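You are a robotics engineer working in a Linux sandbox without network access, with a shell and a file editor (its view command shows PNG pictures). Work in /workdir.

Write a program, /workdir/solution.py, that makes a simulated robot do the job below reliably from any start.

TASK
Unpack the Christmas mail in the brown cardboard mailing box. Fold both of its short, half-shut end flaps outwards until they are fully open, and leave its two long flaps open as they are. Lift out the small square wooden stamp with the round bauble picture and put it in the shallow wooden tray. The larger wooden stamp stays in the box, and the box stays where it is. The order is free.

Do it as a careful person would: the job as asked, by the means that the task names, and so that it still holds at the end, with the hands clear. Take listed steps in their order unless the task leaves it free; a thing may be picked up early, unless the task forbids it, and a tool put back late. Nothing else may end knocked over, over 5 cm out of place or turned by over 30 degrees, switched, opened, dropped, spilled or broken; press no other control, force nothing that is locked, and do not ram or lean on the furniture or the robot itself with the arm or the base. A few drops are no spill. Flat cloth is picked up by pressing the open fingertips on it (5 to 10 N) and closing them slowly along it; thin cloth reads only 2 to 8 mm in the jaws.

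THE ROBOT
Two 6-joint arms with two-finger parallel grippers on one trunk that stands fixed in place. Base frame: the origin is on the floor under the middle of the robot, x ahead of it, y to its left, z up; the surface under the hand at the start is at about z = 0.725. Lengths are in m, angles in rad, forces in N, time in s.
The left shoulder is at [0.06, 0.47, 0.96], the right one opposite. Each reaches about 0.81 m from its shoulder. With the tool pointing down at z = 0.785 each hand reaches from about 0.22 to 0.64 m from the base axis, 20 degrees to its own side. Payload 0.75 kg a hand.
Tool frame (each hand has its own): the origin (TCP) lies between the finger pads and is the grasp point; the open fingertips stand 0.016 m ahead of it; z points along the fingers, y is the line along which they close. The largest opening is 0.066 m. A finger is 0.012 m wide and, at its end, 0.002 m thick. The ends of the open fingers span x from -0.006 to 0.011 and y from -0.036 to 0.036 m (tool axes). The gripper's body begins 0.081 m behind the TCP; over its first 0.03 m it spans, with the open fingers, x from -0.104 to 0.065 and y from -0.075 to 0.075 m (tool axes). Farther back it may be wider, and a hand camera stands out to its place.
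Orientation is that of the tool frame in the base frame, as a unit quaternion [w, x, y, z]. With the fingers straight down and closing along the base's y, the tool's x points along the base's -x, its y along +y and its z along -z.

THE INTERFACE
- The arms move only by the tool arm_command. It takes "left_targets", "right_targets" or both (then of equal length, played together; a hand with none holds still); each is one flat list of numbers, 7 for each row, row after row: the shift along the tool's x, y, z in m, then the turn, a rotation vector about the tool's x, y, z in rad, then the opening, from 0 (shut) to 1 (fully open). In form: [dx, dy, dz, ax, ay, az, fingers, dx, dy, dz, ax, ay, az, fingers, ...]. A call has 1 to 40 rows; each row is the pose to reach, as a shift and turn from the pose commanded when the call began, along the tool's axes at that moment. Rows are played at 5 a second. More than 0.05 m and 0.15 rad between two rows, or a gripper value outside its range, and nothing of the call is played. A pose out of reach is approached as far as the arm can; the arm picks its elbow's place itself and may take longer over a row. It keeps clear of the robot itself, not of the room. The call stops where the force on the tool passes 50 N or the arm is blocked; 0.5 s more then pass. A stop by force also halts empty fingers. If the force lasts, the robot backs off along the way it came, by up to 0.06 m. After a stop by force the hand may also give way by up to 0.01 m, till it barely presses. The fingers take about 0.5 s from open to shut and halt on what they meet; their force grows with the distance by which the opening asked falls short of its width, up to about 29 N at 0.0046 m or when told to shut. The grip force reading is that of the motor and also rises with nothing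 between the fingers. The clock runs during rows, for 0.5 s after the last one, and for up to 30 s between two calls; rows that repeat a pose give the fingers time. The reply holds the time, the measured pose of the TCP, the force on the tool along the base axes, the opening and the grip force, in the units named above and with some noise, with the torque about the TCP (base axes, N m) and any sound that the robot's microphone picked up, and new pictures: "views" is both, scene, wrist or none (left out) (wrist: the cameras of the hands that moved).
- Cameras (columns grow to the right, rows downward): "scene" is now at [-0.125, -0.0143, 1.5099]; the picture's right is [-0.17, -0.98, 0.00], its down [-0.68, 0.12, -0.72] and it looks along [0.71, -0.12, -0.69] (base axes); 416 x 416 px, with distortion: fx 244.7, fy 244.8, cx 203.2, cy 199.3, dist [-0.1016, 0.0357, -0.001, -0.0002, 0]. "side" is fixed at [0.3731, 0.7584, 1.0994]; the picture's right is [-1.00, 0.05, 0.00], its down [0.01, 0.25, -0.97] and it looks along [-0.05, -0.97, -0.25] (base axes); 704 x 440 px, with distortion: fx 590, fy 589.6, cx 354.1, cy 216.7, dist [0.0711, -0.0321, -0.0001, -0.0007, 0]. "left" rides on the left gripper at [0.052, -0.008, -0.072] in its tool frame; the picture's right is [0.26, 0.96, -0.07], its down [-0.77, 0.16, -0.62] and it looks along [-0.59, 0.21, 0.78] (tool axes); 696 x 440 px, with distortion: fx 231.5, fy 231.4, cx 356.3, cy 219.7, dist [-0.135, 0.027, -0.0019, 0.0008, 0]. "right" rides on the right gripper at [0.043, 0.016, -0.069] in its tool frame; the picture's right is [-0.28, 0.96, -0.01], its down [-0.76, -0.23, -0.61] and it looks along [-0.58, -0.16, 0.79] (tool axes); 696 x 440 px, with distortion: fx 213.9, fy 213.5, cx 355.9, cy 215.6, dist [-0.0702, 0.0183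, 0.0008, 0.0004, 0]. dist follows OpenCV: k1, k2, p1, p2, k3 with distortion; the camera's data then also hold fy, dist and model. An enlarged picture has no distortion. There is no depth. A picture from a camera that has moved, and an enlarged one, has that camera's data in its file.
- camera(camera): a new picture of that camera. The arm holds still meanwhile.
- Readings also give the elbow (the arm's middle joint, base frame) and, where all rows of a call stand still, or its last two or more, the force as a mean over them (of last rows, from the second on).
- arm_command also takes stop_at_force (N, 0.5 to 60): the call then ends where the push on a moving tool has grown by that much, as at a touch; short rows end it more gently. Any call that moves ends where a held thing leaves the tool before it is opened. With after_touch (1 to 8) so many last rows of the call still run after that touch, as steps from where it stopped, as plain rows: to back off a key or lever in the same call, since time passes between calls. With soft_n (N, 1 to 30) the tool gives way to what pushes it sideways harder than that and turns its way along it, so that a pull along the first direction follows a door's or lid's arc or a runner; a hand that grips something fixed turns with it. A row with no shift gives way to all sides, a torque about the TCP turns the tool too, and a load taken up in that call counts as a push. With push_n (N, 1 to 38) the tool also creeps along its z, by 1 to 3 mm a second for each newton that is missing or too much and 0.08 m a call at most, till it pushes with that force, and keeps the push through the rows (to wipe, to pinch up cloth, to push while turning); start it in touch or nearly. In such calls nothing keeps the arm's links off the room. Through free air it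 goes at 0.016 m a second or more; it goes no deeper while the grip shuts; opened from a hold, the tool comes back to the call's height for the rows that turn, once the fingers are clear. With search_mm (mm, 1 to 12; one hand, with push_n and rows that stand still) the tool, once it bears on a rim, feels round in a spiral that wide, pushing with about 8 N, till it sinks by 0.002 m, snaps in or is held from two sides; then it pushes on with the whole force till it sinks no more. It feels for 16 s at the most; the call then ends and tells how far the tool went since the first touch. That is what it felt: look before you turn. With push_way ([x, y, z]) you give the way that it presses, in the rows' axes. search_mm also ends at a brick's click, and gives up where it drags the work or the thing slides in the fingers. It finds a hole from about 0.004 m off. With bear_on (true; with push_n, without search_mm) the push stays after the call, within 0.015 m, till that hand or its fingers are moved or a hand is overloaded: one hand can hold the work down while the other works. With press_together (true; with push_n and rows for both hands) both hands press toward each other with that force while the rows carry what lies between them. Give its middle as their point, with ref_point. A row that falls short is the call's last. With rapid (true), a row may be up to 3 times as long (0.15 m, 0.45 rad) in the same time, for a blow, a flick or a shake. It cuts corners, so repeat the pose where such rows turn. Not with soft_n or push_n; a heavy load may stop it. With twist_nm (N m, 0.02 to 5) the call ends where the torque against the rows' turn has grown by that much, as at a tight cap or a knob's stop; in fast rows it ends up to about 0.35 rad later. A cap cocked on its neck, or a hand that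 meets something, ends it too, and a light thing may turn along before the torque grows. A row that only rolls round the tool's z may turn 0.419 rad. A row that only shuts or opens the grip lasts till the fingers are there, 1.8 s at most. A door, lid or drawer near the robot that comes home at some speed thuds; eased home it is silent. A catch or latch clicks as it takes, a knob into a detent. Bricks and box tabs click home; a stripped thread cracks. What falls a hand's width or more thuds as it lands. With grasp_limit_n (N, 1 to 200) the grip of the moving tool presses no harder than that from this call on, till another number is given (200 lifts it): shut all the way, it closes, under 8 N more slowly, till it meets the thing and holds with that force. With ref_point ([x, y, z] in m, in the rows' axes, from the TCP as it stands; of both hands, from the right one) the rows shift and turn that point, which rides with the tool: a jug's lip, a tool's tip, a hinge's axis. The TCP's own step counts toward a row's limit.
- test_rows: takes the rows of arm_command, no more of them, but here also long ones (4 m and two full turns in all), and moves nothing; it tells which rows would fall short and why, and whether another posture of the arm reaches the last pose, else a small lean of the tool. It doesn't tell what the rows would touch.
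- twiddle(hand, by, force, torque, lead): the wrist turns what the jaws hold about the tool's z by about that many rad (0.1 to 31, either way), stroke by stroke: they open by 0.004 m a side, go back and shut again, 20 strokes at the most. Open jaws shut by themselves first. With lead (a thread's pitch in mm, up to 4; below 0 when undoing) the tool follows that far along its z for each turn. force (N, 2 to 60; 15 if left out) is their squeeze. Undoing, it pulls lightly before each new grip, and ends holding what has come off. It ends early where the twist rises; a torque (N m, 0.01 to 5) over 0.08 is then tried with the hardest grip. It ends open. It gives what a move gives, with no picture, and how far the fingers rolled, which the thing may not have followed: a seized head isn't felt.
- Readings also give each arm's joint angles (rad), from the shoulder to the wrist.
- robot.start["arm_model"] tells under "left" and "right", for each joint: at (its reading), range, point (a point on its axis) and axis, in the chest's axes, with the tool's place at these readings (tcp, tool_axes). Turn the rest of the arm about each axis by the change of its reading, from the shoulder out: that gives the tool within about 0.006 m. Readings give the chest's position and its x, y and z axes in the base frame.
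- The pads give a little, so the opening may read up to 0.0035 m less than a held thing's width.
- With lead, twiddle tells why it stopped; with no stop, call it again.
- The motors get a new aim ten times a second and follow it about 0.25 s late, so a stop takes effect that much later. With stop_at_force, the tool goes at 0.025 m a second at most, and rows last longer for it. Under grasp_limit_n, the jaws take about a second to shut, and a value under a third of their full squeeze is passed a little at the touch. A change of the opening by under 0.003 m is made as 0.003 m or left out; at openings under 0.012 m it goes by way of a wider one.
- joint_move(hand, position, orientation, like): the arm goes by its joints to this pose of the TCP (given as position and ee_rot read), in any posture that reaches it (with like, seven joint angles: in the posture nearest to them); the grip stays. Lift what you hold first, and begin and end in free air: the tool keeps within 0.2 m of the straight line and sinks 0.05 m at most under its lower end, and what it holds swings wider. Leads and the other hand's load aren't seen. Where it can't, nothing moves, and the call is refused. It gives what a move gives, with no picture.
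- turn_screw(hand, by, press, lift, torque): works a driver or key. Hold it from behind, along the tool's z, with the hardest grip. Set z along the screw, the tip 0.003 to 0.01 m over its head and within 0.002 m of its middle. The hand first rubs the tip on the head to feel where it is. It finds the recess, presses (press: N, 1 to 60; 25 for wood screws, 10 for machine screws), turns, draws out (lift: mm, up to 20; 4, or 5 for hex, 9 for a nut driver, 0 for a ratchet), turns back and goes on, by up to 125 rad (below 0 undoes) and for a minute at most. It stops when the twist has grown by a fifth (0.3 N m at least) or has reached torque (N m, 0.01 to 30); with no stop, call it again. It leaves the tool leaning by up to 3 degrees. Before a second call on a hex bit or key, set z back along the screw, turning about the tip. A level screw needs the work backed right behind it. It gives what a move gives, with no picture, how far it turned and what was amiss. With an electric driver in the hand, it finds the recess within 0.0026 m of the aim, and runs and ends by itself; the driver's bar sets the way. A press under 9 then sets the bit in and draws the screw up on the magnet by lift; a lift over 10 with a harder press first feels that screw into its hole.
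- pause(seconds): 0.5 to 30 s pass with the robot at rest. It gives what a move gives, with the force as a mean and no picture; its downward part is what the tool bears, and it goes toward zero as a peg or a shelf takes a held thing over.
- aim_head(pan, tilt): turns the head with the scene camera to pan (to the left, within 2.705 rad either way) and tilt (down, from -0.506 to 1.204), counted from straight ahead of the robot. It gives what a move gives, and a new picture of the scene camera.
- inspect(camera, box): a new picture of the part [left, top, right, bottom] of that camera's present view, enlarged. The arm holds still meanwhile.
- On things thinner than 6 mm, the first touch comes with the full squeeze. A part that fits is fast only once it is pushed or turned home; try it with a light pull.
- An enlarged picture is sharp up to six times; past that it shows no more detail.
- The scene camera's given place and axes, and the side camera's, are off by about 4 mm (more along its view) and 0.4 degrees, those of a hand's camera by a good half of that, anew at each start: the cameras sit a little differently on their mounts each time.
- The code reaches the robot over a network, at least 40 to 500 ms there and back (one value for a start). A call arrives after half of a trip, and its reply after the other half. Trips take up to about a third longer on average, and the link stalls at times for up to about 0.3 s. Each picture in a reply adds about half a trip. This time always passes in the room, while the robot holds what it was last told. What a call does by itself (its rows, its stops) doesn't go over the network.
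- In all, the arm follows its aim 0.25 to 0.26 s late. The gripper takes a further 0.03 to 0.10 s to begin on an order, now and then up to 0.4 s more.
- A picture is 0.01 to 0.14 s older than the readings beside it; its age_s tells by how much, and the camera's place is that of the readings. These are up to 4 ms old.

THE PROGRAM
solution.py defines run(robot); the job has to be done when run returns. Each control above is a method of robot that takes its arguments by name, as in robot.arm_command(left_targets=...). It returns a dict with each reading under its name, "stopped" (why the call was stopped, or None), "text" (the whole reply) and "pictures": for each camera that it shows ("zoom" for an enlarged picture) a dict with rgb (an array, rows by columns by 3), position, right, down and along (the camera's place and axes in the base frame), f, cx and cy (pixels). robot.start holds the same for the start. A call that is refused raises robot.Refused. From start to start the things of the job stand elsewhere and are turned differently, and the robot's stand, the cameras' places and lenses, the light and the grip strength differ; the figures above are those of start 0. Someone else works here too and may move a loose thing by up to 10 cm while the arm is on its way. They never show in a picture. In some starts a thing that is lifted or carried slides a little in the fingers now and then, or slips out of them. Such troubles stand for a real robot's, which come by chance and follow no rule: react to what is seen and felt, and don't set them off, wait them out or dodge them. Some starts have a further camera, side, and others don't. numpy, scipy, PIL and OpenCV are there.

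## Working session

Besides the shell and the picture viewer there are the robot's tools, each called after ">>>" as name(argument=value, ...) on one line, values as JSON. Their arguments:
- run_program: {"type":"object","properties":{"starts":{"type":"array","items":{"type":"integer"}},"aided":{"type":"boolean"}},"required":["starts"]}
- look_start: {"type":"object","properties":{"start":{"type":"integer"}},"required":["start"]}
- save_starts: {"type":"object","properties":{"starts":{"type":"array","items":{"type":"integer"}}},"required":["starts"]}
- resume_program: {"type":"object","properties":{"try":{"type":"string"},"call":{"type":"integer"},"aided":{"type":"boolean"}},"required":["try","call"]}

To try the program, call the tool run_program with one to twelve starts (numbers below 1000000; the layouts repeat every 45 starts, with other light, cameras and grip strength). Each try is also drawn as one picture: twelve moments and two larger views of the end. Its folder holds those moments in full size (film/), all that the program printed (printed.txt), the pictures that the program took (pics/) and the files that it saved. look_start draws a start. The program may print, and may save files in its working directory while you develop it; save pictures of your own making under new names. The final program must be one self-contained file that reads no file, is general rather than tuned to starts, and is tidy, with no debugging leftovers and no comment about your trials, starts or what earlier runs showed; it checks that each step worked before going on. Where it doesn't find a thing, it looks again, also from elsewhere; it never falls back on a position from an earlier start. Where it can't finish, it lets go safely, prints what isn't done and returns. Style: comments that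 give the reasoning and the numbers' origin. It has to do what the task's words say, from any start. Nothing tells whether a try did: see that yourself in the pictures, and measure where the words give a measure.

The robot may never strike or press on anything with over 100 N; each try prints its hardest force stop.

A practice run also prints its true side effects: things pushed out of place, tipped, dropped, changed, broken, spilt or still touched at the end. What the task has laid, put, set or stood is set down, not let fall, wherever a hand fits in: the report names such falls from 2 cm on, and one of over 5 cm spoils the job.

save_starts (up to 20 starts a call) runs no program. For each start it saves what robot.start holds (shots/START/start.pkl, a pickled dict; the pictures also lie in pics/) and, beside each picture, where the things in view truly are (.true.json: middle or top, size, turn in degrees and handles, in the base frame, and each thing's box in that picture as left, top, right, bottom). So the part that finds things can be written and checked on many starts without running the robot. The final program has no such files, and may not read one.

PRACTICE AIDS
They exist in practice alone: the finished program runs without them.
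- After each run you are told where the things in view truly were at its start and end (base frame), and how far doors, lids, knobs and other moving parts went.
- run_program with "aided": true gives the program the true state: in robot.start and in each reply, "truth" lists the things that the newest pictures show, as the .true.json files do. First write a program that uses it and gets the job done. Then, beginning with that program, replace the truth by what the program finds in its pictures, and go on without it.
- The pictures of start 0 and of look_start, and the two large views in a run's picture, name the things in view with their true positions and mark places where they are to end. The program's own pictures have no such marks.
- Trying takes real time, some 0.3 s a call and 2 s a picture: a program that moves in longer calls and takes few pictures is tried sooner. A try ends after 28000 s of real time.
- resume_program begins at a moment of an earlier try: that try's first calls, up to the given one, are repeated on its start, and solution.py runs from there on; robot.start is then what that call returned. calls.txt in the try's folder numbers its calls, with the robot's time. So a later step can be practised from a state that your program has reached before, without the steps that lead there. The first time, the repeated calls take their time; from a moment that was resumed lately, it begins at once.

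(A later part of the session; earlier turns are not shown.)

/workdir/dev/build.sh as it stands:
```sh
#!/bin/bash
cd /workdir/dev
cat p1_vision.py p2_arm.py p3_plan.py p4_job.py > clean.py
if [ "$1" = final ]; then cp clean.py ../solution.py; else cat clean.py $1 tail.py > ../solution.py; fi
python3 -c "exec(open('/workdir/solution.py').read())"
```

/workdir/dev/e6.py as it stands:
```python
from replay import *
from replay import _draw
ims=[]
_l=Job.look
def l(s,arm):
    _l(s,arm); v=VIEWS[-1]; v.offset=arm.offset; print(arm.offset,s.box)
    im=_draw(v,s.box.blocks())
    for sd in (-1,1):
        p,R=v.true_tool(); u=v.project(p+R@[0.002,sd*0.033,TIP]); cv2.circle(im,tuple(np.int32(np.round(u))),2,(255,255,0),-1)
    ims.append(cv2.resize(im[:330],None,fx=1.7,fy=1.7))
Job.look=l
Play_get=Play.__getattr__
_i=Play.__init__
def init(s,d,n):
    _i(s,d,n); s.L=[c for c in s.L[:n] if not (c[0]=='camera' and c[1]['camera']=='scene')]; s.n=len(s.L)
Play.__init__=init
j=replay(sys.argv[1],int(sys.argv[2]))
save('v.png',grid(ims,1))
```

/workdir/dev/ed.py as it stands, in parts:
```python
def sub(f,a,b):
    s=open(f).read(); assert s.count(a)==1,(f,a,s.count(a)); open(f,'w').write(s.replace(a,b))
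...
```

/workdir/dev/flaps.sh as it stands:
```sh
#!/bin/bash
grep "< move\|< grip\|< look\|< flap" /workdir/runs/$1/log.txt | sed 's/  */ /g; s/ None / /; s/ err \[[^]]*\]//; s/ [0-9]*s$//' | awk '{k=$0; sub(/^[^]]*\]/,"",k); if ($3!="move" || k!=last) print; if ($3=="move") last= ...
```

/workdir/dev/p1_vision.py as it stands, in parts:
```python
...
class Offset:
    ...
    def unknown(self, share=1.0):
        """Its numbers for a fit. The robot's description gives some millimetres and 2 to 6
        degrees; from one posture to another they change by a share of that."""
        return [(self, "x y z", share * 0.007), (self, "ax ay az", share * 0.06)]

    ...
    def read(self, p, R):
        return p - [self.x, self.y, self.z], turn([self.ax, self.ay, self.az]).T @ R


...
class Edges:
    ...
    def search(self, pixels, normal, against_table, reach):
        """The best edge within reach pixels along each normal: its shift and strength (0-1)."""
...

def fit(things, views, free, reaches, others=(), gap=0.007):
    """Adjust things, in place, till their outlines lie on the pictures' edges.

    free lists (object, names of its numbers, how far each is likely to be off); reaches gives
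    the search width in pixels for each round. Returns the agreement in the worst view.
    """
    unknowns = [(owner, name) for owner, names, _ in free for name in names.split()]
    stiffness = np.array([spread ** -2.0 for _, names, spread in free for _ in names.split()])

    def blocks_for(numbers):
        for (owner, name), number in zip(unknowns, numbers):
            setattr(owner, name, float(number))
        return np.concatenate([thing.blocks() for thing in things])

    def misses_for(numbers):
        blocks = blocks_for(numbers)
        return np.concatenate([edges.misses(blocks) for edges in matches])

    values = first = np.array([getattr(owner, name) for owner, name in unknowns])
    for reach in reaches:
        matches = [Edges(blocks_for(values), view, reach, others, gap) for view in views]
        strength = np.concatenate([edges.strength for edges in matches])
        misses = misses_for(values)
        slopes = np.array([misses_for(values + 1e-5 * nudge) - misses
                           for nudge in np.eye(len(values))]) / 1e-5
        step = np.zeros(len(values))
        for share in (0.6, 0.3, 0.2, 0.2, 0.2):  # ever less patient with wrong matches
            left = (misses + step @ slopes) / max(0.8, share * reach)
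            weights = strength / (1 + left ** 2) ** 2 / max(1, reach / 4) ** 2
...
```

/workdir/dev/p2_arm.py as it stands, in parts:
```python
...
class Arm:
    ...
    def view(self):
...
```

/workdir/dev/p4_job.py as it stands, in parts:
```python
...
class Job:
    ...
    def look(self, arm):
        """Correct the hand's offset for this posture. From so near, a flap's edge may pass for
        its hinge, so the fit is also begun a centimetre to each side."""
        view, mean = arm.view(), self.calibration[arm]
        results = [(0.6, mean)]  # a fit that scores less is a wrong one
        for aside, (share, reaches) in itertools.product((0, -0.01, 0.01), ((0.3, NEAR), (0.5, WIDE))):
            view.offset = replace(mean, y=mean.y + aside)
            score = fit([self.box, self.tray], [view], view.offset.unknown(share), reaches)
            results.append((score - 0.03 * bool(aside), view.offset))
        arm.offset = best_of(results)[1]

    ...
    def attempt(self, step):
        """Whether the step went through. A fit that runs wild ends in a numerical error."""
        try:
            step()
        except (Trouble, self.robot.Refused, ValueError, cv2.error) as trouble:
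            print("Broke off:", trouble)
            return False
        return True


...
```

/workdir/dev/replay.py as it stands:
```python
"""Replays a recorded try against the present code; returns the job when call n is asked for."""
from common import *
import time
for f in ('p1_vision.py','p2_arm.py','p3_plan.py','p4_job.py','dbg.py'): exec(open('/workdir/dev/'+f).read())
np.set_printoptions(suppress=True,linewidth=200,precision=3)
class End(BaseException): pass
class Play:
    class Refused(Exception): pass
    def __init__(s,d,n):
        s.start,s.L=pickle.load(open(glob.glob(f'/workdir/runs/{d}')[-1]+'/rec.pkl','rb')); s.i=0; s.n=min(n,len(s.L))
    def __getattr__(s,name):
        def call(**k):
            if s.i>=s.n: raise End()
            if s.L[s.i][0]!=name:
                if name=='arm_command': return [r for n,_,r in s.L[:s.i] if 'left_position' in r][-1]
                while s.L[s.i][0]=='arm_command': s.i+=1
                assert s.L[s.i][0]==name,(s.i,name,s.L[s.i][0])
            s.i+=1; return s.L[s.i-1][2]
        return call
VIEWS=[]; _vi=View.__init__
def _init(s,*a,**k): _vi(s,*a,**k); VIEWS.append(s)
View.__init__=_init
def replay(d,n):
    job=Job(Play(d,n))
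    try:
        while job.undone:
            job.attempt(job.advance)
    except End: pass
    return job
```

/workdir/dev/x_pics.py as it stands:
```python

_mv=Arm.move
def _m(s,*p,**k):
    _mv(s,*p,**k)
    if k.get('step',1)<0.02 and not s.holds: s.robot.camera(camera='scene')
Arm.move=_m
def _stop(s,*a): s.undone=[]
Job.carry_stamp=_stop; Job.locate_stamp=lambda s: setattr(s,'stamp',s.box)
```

View /workdir/dev/v.png

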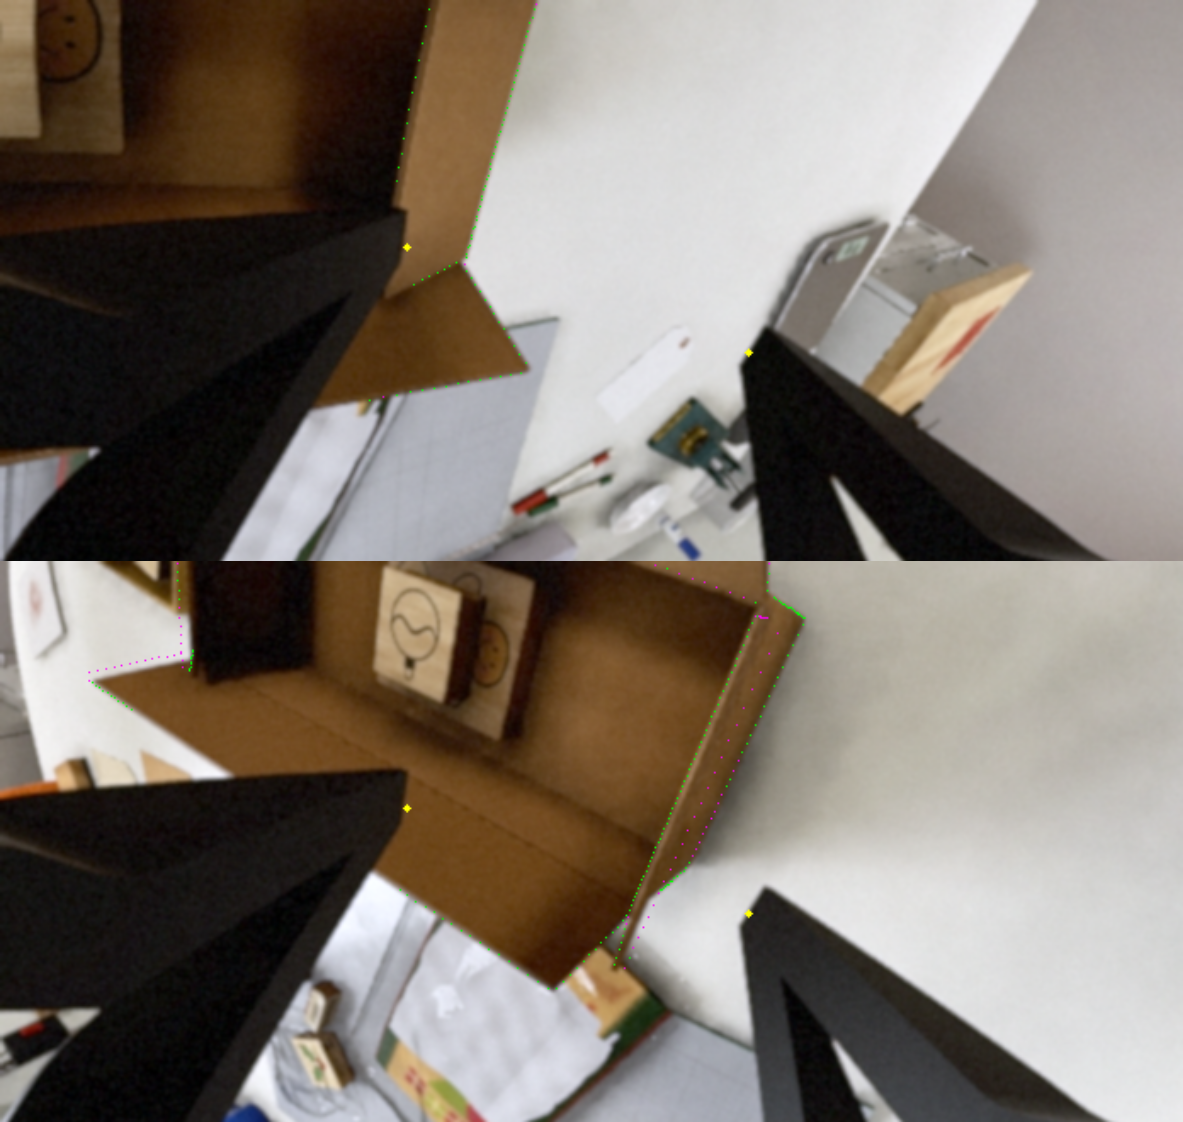

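```bash
cd /workdir/dev && grep -n "< look\|< flap\|< confirm\|> pick" ../runs/020_start231/log.txt | cut -c1-200; sed -i 's/save(.v.png.,grid(ims,1))/save("v.png",grid([cv2.resize(i,None,fx=0.6,fy=0.6,interpolation=cv2.INTER_AREA) for i in ims],2) if len(ims)>2 else grid(ims,1))/' e6.py; python3 e6.py 020_start231 120
```

```text
17:  6       < confirm True 0.90 0.87 box(0.482 0.099 0.697 y-7.4 0.298 0.112 0.065 L30 R31 F115 B100)tray(0.382 -0.283 y-14.4 0.286 0.181 0.016) 3s
71: 15     < flap plan(left 0.0153 [0.492 0.198 0.805] z[ 0.083  0.637 -0.766] )  0s
77: 19     < look None off(2 15 3|0.3 3.6 1.2) 3s
102: 39     < confirm False  3s
113: 43       < confirm True 0.91 0.88 box(0.475 0.078 0.704 y-8.8 0.294 0.112 0.065 L119 R30 F116 B98)tray(0.377 -0.281 y-14.4 0.283 0.179 0.016) 3s
116: 43     < flap plan(left -0.0407 [ 0.471 -0.027  0.804] z[ 0.051 -0.582 -0.812] )  1s
122: 47     < look None off(5 16 -1|-1.2 4.0 -2.2) 2s
141: 62     < confirm True 0.90 0.88 box(0.475 0.078 0.704 y-8.8 0.294 0.112 0.065 L119 R60 F116 B98)tray(0.377 -0.281 y-14.4 0.283 0.179 0.016) 2s
143: 62     < flap plan(right 0.0126 [ 0.443 -0.052  0.811] z[ 0.11  -0.199 -0.974] )  0s
169: 72     < look None off(-12 -4 -2|4.9 -0.7 -4.6) 2s
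178: 75     < confirm True 0.90 0.88 box(0.475 0.078 0.704 y-8.8 0.294 0.112 0.065 L119 R60 F116 B98)tray(0.376 -0.280 y-14.4 0.283 0.179 0.016) 2s
180: 75     < flap plan(right 0.0077 [ 0.431 -0.052  0.808] z[ 0.123 -0.114 -0.986] )  0s
186: 79     < look None off(-7 -2 1|4.3 2.5 -5.3) 2s
204: 93     < confirm True 0.92 0.87 box(0.483 0.077 0.704 y-6.3 0.294 0.112 0.065 L120 R118 F116 B98)tray(0.376 -0.280 y-14.4 0.283 0.179 0.016) 2s
224:100     > pick . plan(left 0.0111 [0.491 0.077 0.74 ] z[ 0.  0. -1.] [-0.138  0.     0.006  0.     0.     0.016])
230:104       < look None off(3 18 -0|0.0 4.4 -0.7) 2s
260:124     < confirm True 0.91 0.87 box(0.483 0.078 0.704 y-6.3 0.294 0.112 0.065 L120 R118 F116 B98)tray(0.376 -0.280 y-14.4 0.283 0.179 0.016) 2s
269:126     > pick . plan(right 0.0177 [0.332 0.003 0.727] z[ 0.139  0.002 -0.99 ] [0.014 0.14  0.    0.    0.    0.016])
275:130       < look None off(-14 -3 -8|4.1 0.1 -5.3) 2s
306:149     < confirm True 0.91 0.87 box(0.483 0.078 0.704 y-6.3 0.294 0.112 0.065 L120 R118 F116 B98)tray(0.376 -0.280 y-14.4 0.283 0.179 0.016) 2s
Offset(x=-0.0028375781117410052, y=0.012737247997774287, z=-0.001194319652922143, ax=0.007331943072320977, ay=0.06408989187838796, az=0.02058063283739327) Box(x=0.47711810244002795, y=0.09794959666262423, z=0.7038518925226926, yaw=-0.1297331103539762, length=0.2944616414929841, width=0.1121621763783876, height=0.06481577432705778, left=0.5169964046376418, right=0.5442573296818966, front=2.0316244083169877, back=1.714158194207676, end_flap=0.4239887847639954, long_flap=0.46342228476175606)
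Offset(x=0.0016553716122508872, y=0.012200647272384728, z=-0.0019600629009633706, ax=-0.023872850256214773, ay=0.07594951019218911, az=-0.04024032421657309) Box(x=0.4757872759616668, y=0.07803376263358276, z=0.7038518925226926, yaw=-0.153225138093758, length=0.2944616414929841, width=0.1121621763783876, height=0.06481577432705778, left=2.0788541394095135, right=0.5310912259592636, front=2.0316244083169877, back=1.714158194207676, end_flap=0.4239887847639954, long_flap=0.46342228476175606)
Offset(x=-0.014100332864486679, y=-0.0006577235889996789, z=0.001120111955282797, ax=0.08596459529342951, ay=-0.010044349321838331, az=-0.08109634410643615) Box(x=0.475811876957322, y=0.07802236800352376, z=0.7038518925226926, yaw=-0.15306944864294256, length=0.2944616414929841, width=0.1121621763783876, height=0.06481577432705778, left=2.0778022982595843, right=1.0408440852941874, front=2.0316244083169877, back=1.714158194207676, end_flap=0.4239887847639954, long_flap=0.46342228476175606)
Broke off: the right hand lies otherwise than was planned for
Offset(x=-0.008438052318909378, y=0.0007297457237036121, z=0.0041634926106908126, ax=0.07493900190411129, ay=0.04379251057467314, az=-0.09244796859377231) Box(x=0.47581159773614257, y=0.07803007437698423, z=0.7038518925226926, yaw=-0.15309974543930546, length=0.2944616414929841, width=0.1121621763783876, height=0.06481577432705778, left=2.0777013588931794, right=1.0410411166951246, front=2.0316244083169877, back=1.714158194207676, end_flap=0.4239887847639954, long_flap=0.46342228476175606)
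Offset(x=-0.0021258462780697823, y=0.012940276408157808, z=-0.0009203230704173849, ax=0.0019497682211519578, ay=0.07842747034890077, az=-0.016954251746144143) Box(x=0.4831778705599527, y=0.07748064892796638, z=0.7038518925226926, yaw=-0.11000513062818029, length=0.2944616414929841, width=0.1121621763783876, height=0.06481577432705778, left=2.084404160333217, right=2.0649561688136027, front=2.0316244083169877, back=1.714158194207676, end_flap=0.4239887847639954, long_flap=0.46342228476175606)
```

View /workdir/dev/v.png

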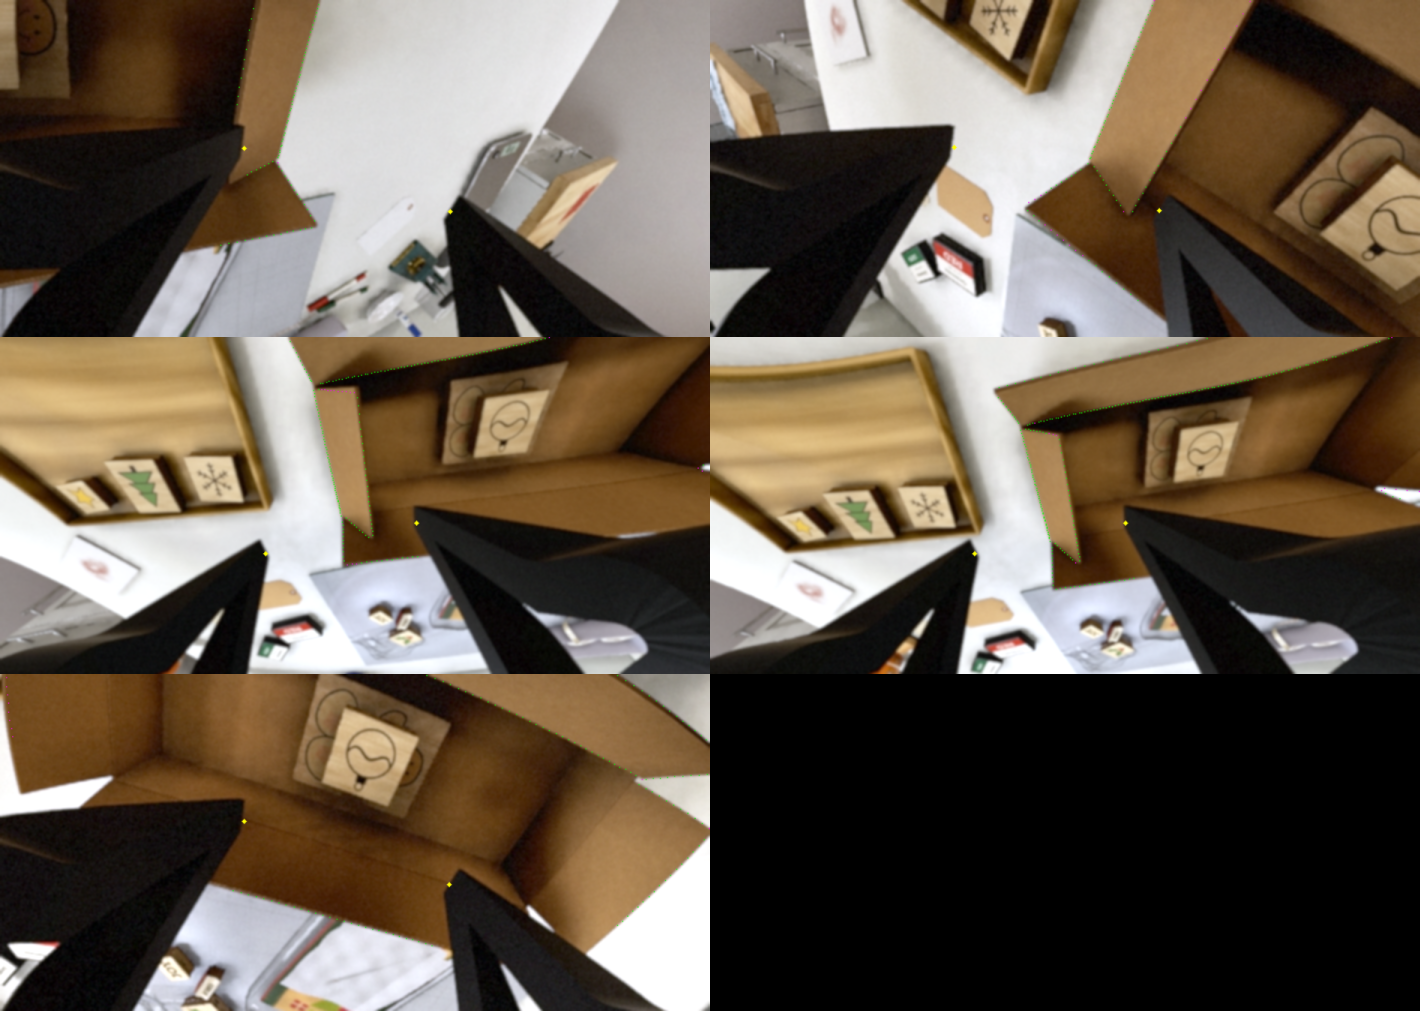

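```bash
cd /workdir/dev && grep -n "< look\|< flap\|< confirm\|> pick\|< measure_h" ../runs/020_start238/log.txt | cut -c1-200; python3 e6.py 020_start238 100 | cut -c1-220
```

```text
17:  6       < confirm True 0.94 0.87 box(0.527 0.097 0.785 y-9.2 0.360 0.137 0.084 L29 R29 F115 B100)tray(0.507 -0.291 y-89.1 0.341 0.219 0.022) 2s
69: 15     < measure_height None box(0.500 0.093 0.815 y-9.2 0.345 0.130 0.083 L29 R29 F117 B98)off(-5 -7 -3|-0.3 -1.4 0.5) 35s
71: 15     < flap plan(left 0.0125 [0.53  0.21  0.937] z[ 0.239  0.606 -0.759] )  0s
77: 19     < look None off(-3 -8 -4|-0.8 -2.0 -0.5) 2s
100: 38     < confirm True 0.93 0.87 box(0.498 0.091 0.815 y-8.8 0.345 0.130 0.083 L142 R25 F117 B98)tray(0.481 -0.279 y-89.2 0.327 0.210 0.021) 3s
102: 38     < flap plan(left -0.0554 [ 0.502 -0.023  0.935] z[ 0.159 -0.77  -0.618] )  1s
108: 42     < look None off(-9 -9 -5|1.2 -1.7 1.8) 2s
123: 53     < confirm True 0.91 0.86 box(0.498 0.091 0.815 y-8.8 0.345 0.130 0.083 L139 R75 F117 B98)tray(0.481 -0.279 y-89.2 0.327 0.210 0.021) 3s
125: 53     < flap plan(right 0.0153 [ 0.472 -0.078  0.945] z[ 0.136 -0.029 -0.99 ] )  0s
151: 63     < look None off(-5 -2 -8|0.1 -1.4 1.7) 2s
171: 79     < confirm True 0.89 0.87 box(0.500 0.097 0.815 y-8.8 0.345 0.130 0.083 L141 R120 F117 B98)tray(0.479 -0.278 y-89.1 0.326 0.210 0.021) 3s
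191: 86     > pick . plan(left 0.0101 [0.504 0.098 0.873] z[ 0.069 -0.011 -0.998] [-0.157  0.07   0.006  0.     0.     0.016])
197: 90       < look None off(-8 -8 -3|0.5 -2.6 0.7) 2s
226:109     < confirm True 0.90 0.87 box(0.500 0.097 0.815 y-8.8 0.345 0.130 0.083 L141 R120 F117 B98)tray(0.479 -0.278 y-89.1 0.326 0.210 0.021) 2s
235:111     > pick . plan(right 0.0147 [0.303 0.016 0.837] z[ 0.103 -0.181 -0.978] [-1.055  0.209  0.     0.     0.     0.016])
241:115       < look None off(-4 -5 -8|0.2 -0.7 1.4) 2s
272:135     < confirm True 0.89 0.88 box(0.500 0.097 0.815 y-8.8 0.345 0.130 0.083 L141 R120 F117 B98)tray(0.479 -0.278 y-89.1 0.326 0.210 0.021) 2s
Offset(x=-0.004681251081854198, y=-0.013544051559509858, z=-0.003468797975683058, ax=0.02193343087889237, ay=-0.03083393628468393, az=0.004078368401765982) Box(x=0.5009890664064087, y=0.09322165902369911, z=0.81304339591
Offset(x=-0.008222431598093485, y=-0.008825470039397997, z=-0.005642910047748028, ax=0.020268714248121166, ay=-0.029774742708749073, az=0.030979490971550096) Box(x=0.49980345797569287, y=0.09120655703832603, z=0.81304339
Offset(x=-0.005058044706190042, y=-0.002934057419261378, z=-0.0065182366058089665, ax=0.0022262517741288897, ay=-0.024178079914184136, az=0.029187198096888124) Box(x=0.4997877135146708, y=0.0911678435537621, z=0.81304339
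Offset(x=-0.007656904953032436, y=-0.00831987981511873, z=-0.0043339268634290315, ax=0.009421163776253915, ay=-0.04878490894880857, az=0.011968222229056469) Box(x=0.5011121293685392, y=0.09697035761629902, z=0.8130433959
```

View /workdir/dev/v.png

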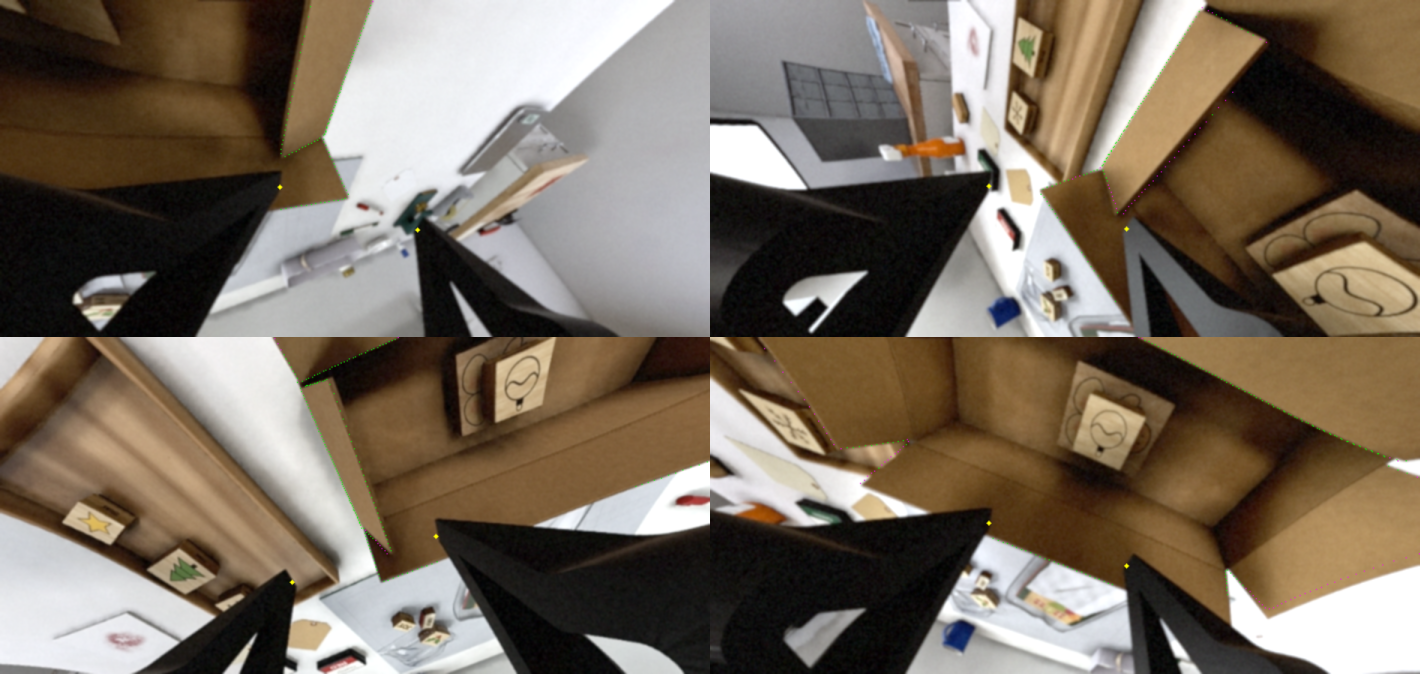

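```bash
cd /workdir/dev && cat ed.py && mkdir -p old4 && cp p?_*.py old4/ && python3 - <<'E'
from ed import *
sub('p1_vision.py','def fit(things, views, free, reaches, others=(), gap=0.007):','def fit(things, views, free, reaches, others=(), gap=0.007, head_start=0.0):')
sub('p1_vision.py','''    the search width in pixels for each round. Returns the agreement in the worst view.
''','''    the search width in pixels for each round, the first of which begins head_start away from
    the present numbers. Returns the agreement in the worst view.
''')
sub('p1_vision.py','''    values = first = np.array([getattr(owner, name) for owner, name in unknowns])
''','''    first = np.array([getattr(owner, name) for owner, name in unknowns])
    values = first + head_start
''')
sub('p4_job.py','''            view.offset = replace(mean, y=mean.y + aside)
            score = fit([self.box, self.tray], [view], view.offset.unknown(share), reaches)
''','''            view.offset = replace(mean)
            score = fit([self.box, self.tray], [view], view.offset.unknown(share), reaches,
                        head_start=[0, aside, 0, 0, 0, 0])
''')
sub('p4_job.py','''        """Whether the step went through. A fit that runs wild ends in a numerical error."""''','''        """Whether the step went through. Be it a trouble, a refusal or a fit that ran wild, the
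        answer is the same: look again, and in the end get the hands clear."""''')
sub('p4_job.py','except (Trouble, self.robot.Refused, ValueError, cv2.error) as trouble:','except Exception as trouble:')
E
python3 e6.py 021_start231 55 | cut -c1-180;  python3 e6.py 020_start238 25 | cut -c1-180; ./build.sh x_pics.py
```

```text
def sub(f,a,b):
    s=open(f).read(); assert s.count(a)==1,(f,a,s.count(a)); open(f,'w').write(s.replace(a,b))
def between(f,a,b,new):
    s=open(f).read(); i=s.index(a); j=s.index(b,i) if b else len(s); open(f,'w').write(s[:i]+new+s[j:])
Offset(x=-0.0025127155453078405, y=0.012799873001932003, z=-0.0012390687472067386, ax=0.0067769428064737855, ay=0.06621566608195824, az=0.02094633624499985) Box(x=0.477568336058706
Offset(x=-0.0017078169706769674, y=0.0024607351049736447, z=0.005642605043135736, ax=-0.04534594687308231, ay=0.047379422842011513, az=-0.01693614339156043) Box(x=0.482937956609386
Offset(x=-0.0029582746063304102, y=-0.007324385475454124, z=-0.004658395259783069, ax=-0.01390444409466241, ay=-0.03567983271270111, az=-0.008636827447297105) Box(x=0.5009890664064
```

>>> run_program(starts=[231,240], aided=true)

```text
start 231: the program ran to its end; ended at 253 s after 104 calls; force stops 0; side effects: none; picture: runs/022_start231/film.png
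truly, at the start (base frame, m): mailing box left flap middle [0.496, 0.223, 0.776], turned to 30.0 degrees (shut 0.0, open 112.0); mailing box right flap middle [0.464, -0.027, 0.776], turned to 30.0 degrees (shut 0.0, open 106.0); bauble stamp middle [0.48, 0.098, 0.735], turned -97.0 degrees; wooden stamp tray top [0.38, -0.282, 0.706], turned -104.0 degrees; mailing box front flap middle [0.414, 0.106, 0.791], turned to 116.0 degrees (shut 0.0, open 116.0); snowflake stamp middle [0.447, -0.198, 0.717], turned -111.0 degrees; wooden stamp tray middle [0.38, -0.282, 0.713], turned -104.0 degrees; tree stamp middle [0.425, -0.284, 0.717], turned -108.0 degrees; mailing box back flap middle [0.539, 0.091, 0.793], turned to 99.0 degrees (shut 0.0, open 99.0); mailing box middle [0.48, 0.098, 0.733], turned -97.0 degrees; gingerbread stamp middle [0.48, 0.098, 0.715], turned -97.0 degrees; star stamp middle [0.408, -0.371, 0.717], turned -99.0 degrees; brown chipboard tag middle [0.673, -0.271, 0.702], turned -91.0 degrees
truly, at the end (base frame, m): mailing box left flap middle [0.506, 0.24, 0.785], turned to 119.1 degrees (shut 0.0, open 112.0); mailing box right flap middle [0.458, -0.076, 0.784], turned to 123.2 degrees (shut 0.0, open 106.0); bauble stamp middle [0.481, 0.083, 0.735], turned -99.0 degrees; wooden stamp tray top [0.38, -0.282, 0.706], turned -104.0 degrees; star stamp middle [0.408, -0.371, 0.717], turned -99.0 degrees; ink mixing tile middle [0.512, -0.537, 0.704], turned -72.0 degrees
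truly, parts that move: mailing box left flap turns from 0 (shut) to 112 (open) degrees: 30 at the start, 30 to 120.1 on the way, 119.1 at the end; mailing box right flap turns from 0 (shut) to 106 (open) degrees: 30 at the start, 29.8 to 123.2 on the way, 123.2 at the end; mailing box front flap turns from 0 (shut) to 116 (open) degrees: 116 at the start, 116 to 116.1 on the way, 116.1 at the end; mailing box back flap turns from 0 (shut) to 99 (open) degrees: 99 at the start, 99 to 99.3 on the way, 99.3 at the end
Done: both end flaps are open and the bauble stamp lies in the tray.

start 240: the program ran to its end; ended at 230 s after 105 calls; force stops 0; side effects: none; picture: runs/022_start240/film.png
truly, at the start (base frame, m): mailing box left flap middle [0.402, 0.338, 0.816], turned to 30.0 degrees (shut 0.0, open 112.0); mailing box right flap middle [0.445, 0.065, 0.816], turned to 30.0 degrees (shut 0.0, open 106.0); bauble stamp middle [0.424, 0.202, 0.771], turned -81.0 degrees; wooden stamp tray top [0.443, -0.158, 0.735], turned 162.0 degrees; mailing box front flap middle [0.351, 0.19, 0.833], turned to 116.0 degrees (shut 0.0, open 116.0); mailing box back flap middle [0.488, 0.212, 0.835], turned to 99.0 degrees (shut 0.0, open 99.0); star stamp middle [0.354, -0.182, 0.748], turned 167.0 degrees; mailing box middle [0.424, 0.202, 0.768], turned -81.0 degrees; gingerbread stamp middle [0.424, 0.202, 0.746], turned -81.0 degrees; wooden stamp tray middle [0.443, -0.158, 0.743], turned 162.0 degrees; tree stamp middle [0.438, -0.204, 0.748], turned 158.0 degrees; snowflake stamp middle [0.521, -0.232, 0.748], turned 155.0 degrees; white wrapping paper middle [0.667, 0.258, 0.749]; large cellophane bag middle [0.684, 0.235, 0.748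]; paper gift bag middle [0.68, 0.256, 0.742]
truly, at the end (base frame, m): mailing box left flap middle [0.41, 0.367, 0.827], turned to 115.5 degrees (shut 0.0, open 112.0); mailing box right flap middle [0.456, 0.022, 0.826], turned to 120.2 degrees (shut 0.0, open 106.0); bauble stamp middle [0.433, 0.19, 0.771], turned -83.0 degrees; wooden stamp tray top [0.443, -0.158, 0.735], turned 162.0 degrees; mailing box front flap middle [0.36, 0.186, 0.833], turned to 116.2 degrees (shut 0.0, open 116.0); ink mixing tile middle [0.553, -0.425, 0.733], turned -79.0 degrees; mailing box back flap middle [0.497, 0.204, 0.835], turned to 99.1 degrees (shut 0.0, open 99.0)
truly, parts that move: mailing box left flap turns from 0 (shut) to 112 (open) degrees: 30 at the start, 30 to 115.5 on the way, 115.5 at the end; mailing box right flap turns from 0 (shut) to 106 (open) degrees: 30 at the start, 29.8 to 120.2 on the way, 120.2 at the end; mailing box front flap turns from 0 (shut) to 116 (open) degrees: 116 at the start, 116 to 116.2 on the way, 116.2 at the end; mailing box back flap turns from 0 (shut) to 99 (open) degrees: 99 at the start, 99 to 99.1 on the way, 99.1 at the end; postal scale tare button slides from 0 (shut) to 2 (open) mm: -0 at the start, -0 to -0 on the way, -0 at the end
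Done: both end flaps are open and the bauble stamp lies in the tray.
```

```bash
cd /workdir/dev && ./flaps.sh 022_start231; echo; ./flaps.sh 022_start240
```

```text
 1 < move left [0.32 0.517 1.1 ] [30.0, 30.0] [[0.48, 0.098, 0.733], -97.0, 0]
 15 < flap plan(left 0.0155 [0.493 0.198 0.804] z[ 0.083 0.637 -0.766] )
 19 < look off(-2 13 -2|0.3 3.7 1.2)
 28 < move left [0.497 0.232 0.815] [41.4, 30.0] [[0.48, 0.098, 0.733], -97.0, 0]
 30 < move left [0.498 0.238 0.821] [53.3, 30.0] [[0.48, 0.098, 0.733], -97.0, 0]
 31 < move left [0.495 0.214 0.793] [53.4, 30.0] [[0.48, 0.098, 0.733], -97.0, 0]
 33 < grip left width 0.0042 at [0.495 0.214 0.792]
 35 < move left [0.496 0.225 0.801] [59.8, 29.9] [[0.48, 0.098, 0.733], -97.0, 0]
 37 < move left [0.498 0.237 0.805] [77.0, 29.9] [[0.48, 0.097, 0.733], -97.0, 0]
 39 < move left [0.499 0.251 0.804] [98.7, 29.9] [[0.48, 0.088, 0.735], -98.0, 1]
 41 < move left [0.501 0.263 0.799] [120.1, 29.8] [[0.481, 0.083, 0.737], -99.0, 2]
 42 < grip left width 0.0660 at [0.5 0.262 0.798]
 44 < move left [0.502 0.272 0.811] [119.0, 29.8] [[0.482, 0.083, 0.733], -99.0, 0]
 48 < flap plan(left -0.0403 [ 0.474 -0.022 0.803] z[ 0.048 -0.579 -0.814] )
 52 < look off(2 12 -2|-1.5 4.4 -2.3)
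 58 < move left [ 0.47 -0.05 0.806] [119.0, 30.3] [[0.482, 0.083, 0.733], -99.0, 0]
 60 < move left [ 0.469 -0.055 0.813] [119.0, 43.4] [[0.482, 0.083, 0.733], -99.0, 0]
 62 < move left [ 0.468 -0.061 0.819] [119.0, 47.8] [[0.482, 0.083, 0.733], -99.0, 0]
 63 < move left [ 0.472 -0.037 0.795] [119.0, 48.0] [[0.482, 0.083, 0.733], -99.0, 0]
 64 < grip left width 0.0041 at [ 0.471 -0.039 0.797]
 66 < move left [ 0.471 -0.041 0.799] [119.0, 55.9] [[0.481, 0.083, 0.733], -99.0, 0]
 67 < grip left width 0.0655 at [ 0.471 -0.042 0.8 ]
 73 < flap plan(right 0.0113 [ 0.457 -0.049 0.808] z[ 0.119 -0.136 -0.984] )
 83 < look off(-10 5 5|2.5 1.9 -5.5)
 92 < grip right width 0.0044 at [ 0.455 -0.052 0.805]
 94 < move right [ 0.454 -0.067 0.805] [119.0, 101.3] [[0.481, 0.083, 0.733], -99.0, 0]
 96 < move right [ 0.452 -0.082 0.799] [119.1, 123.2] [[0.482, 0.083, 0.733], -99.0, 0]
 97 < grip right width 0.0656 at [ 0.451 -0.08 0.799]

 1 < move left [0.32 0.517 1.1 ] [30.0, 30.0] [[0.424, 0.202, 0.768], -81.0, 0]
 15 < flap plan(left 0.0165 [0.404 0.313 0.845] z[-0.106 0.634 -0.766] )
 19 < look off(-10 4 -8|-4.0 0.6 4.6)
 27 < move left [0.398 0.348 0.856] [37.7, 30.0] [[0.423, 0.202, 0.768], -81.0, 0]
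 29 < move left [0.397 0.354 0.863] [51.6, 30.0] [[0.423, 0.203, 0.768], -81.0, 0]
 31 < grip left width 0.0053 at [0.4 0.332 0.831]
 33 < move left [0.399 0.342 0.841] [63.1, 29.9] [[0.425, 0.199, 0.768], -81.0, 0]
 35 < move left [0.397 0.356 0.845] [81.8, 29.9] [[0.427, 0.197, 0.768], -81.0, 0]
 37 < move left [0.394 0.37 0.844] [99.1, 29.9] [[0.43, 0.197, 0.768], -82.0, 0]
 39 < move left [0.392 0.383 0.839] [115.4, 29.8] [[0.434, 0.202, 0.768], -82.0, 0]
 40 < grip left width 0.0657 at [0.392 0.384 0.837]
 46 < flap plan(left -0.0210 [0.448 0.094 0.845] z[ 0.093 -0.636 -0.766] )
 50 < look off(5 8 4|-4.7 3.0 5.3)
 56 < move left [0.453 0.064 0.849] [115.4, 30.0] [[0.434, 0.2, 0.768], -82.0, 0]
 58 < move left [0.453 0.059 0.856] [115.4, 39.6] [[0.434, 0.199, 0.768], -82.0, 0]
 60 < move left [0.454 0.053 0.863] [115.4, 50.6] [[0.433, 0.198, 0.768], -82.0, 0]
 61 < move left [0.451 0.076 0.832] [115.4, 51.4] [[0.433, 0.198, 0.768], -83.0, 0]
 65 < move left [0.451 0.076 0.832] [115.4, 40.6] [[0.432, 0.2, 0.768], -82.0, 0]
 67 < move left [0.452 0.066 0.84 ] [115.5, 61.4] [[0.43, 0.197, 0.768], -83.0, 0]
 69 < move left [0.454 0.055 0.844] [115.5, 84.8] [[0.429, 0.201, 0.768], -83.0, 0]
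 70 < grip left width 0.0660 at [0.456 0.054 0.844]
 76 < flap plan(right 0.0144 [0.447 0.027 0.843] z[ 0.1 0.321 -0.942] )
 86 < look off(-6 3 8|4.1 1.7 -0.9)
 95 < grip right width 0.0047 at [0.446 0.036 0.843]
 97 < move right [0.448 0.022 0.839] [115.5, 120.2] [[0.433, 0.196, 0.768], -82.0, 0]
 98 < grip right width 0.0660 at [0.448 0.021 0.835]
```

```bash
cd /workdir/dev && ./build.sh && cat > drift.py <<'E'
import re,sys,glob,numpy as np
for d in sorted(glob.glob('/workdir/runs/'+sys.argv[1])):
    L=open(d+'/log.txt').read().split('\n')
    B=[];on=False
    for l in L:
        if '< measure_height' in l: on=True
        m=re.search(r'box\(([-\d.]+) ([-\d.]+) [-\d.]+ y([-\d.]+) .*?L(\d+) R(\d+)',l)
        if on and m and ('< measure_height' in l or '< confirm True' in l): B.append([float(x) for x in m.groups()])
    B=np.array(B)
    if not len(B): print(d,'none'); continue
    D=np.round(1000*(B[:,:2]-B[0,:2])).astype(int)
    keep=[i for i in range(1,len(B)) if abs(B[i,3:]-B[i-1,3:]).max()>2 or i==len(B)-1]
    print(d[-3:],' | '.join('%d %d y%.0f L%d R%d'%(*D[i],B[i,2]-B[0,2],*B[i,3:]) for i in keep),[re.sub(r'.*advance ','',l)[:60] for l in L if '! advance' in l],[l.split('SOUND')[1][:60] for l in L if 'SOUND' in l])
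E
python3 drift.py '020*'
```

```text
231 -2 -20 y-1 L119 R30 | -2 -20 y-1 L119 R60 | 6 -21 y1 L120 R118 | 6 -20 y1 L120 R118 ["Trouble('the right hand lies otherwise than was planned for'"] []
232 7 -9 y-2 L121 R31 | 7 -9 y-2 L122 R78 | 8 -8 y-2 L121 R129 | 8 -8 y-2 L121 R129 [] []
233 -2 -6 y-1 L128 R31 | 1 -1 y0 L128 R67 | 3 -2 y1 L128 R121 | 2 -2 y1 L128 R121 [] []
234 1 -1 y0 L135 R30 | 1 0 y0 L135 R57 | 1 0 y0 L135 R120 | 1 0 y0 L135 R120 [] []
235 -1 0 y0 L128 R31 | -1 0 y0 L128 R56 | -1 2 y0 L129 R121 | -1 2 y0 L129 R121 [] []
236 1 -1 y-0 L123 R30 | 1 -1 y-1 L123 R83 | 1 0 y-1 L123 R137 | 1 0 y-1 L123 R137 [] []
237 -1 1 y0 L131 R31 | -2 2 y0 L131 R57 | 1 3 y1 L131 R121 | 1 3 y1 L131 R121 [] []
238 -2 -2 y0 L142 R25 | -2 -2 y0 L139 R75 | 0 4 y0 L141 R120 | 0 4 y0 L141 R120 [] []
239 1 -1 y0 L127 R31 | 1 -1 y0 L127 R79 | -1 3 y-1 L127 R124 | -1 2 y-1 L127 R124 [] []
240 12 -2 y-1 L118 R30 | 8 -11 y-3 L118 R74 | 17 -19 y-1 L118 R118 | 17 -19 y-1 L118 R118 [] []
```

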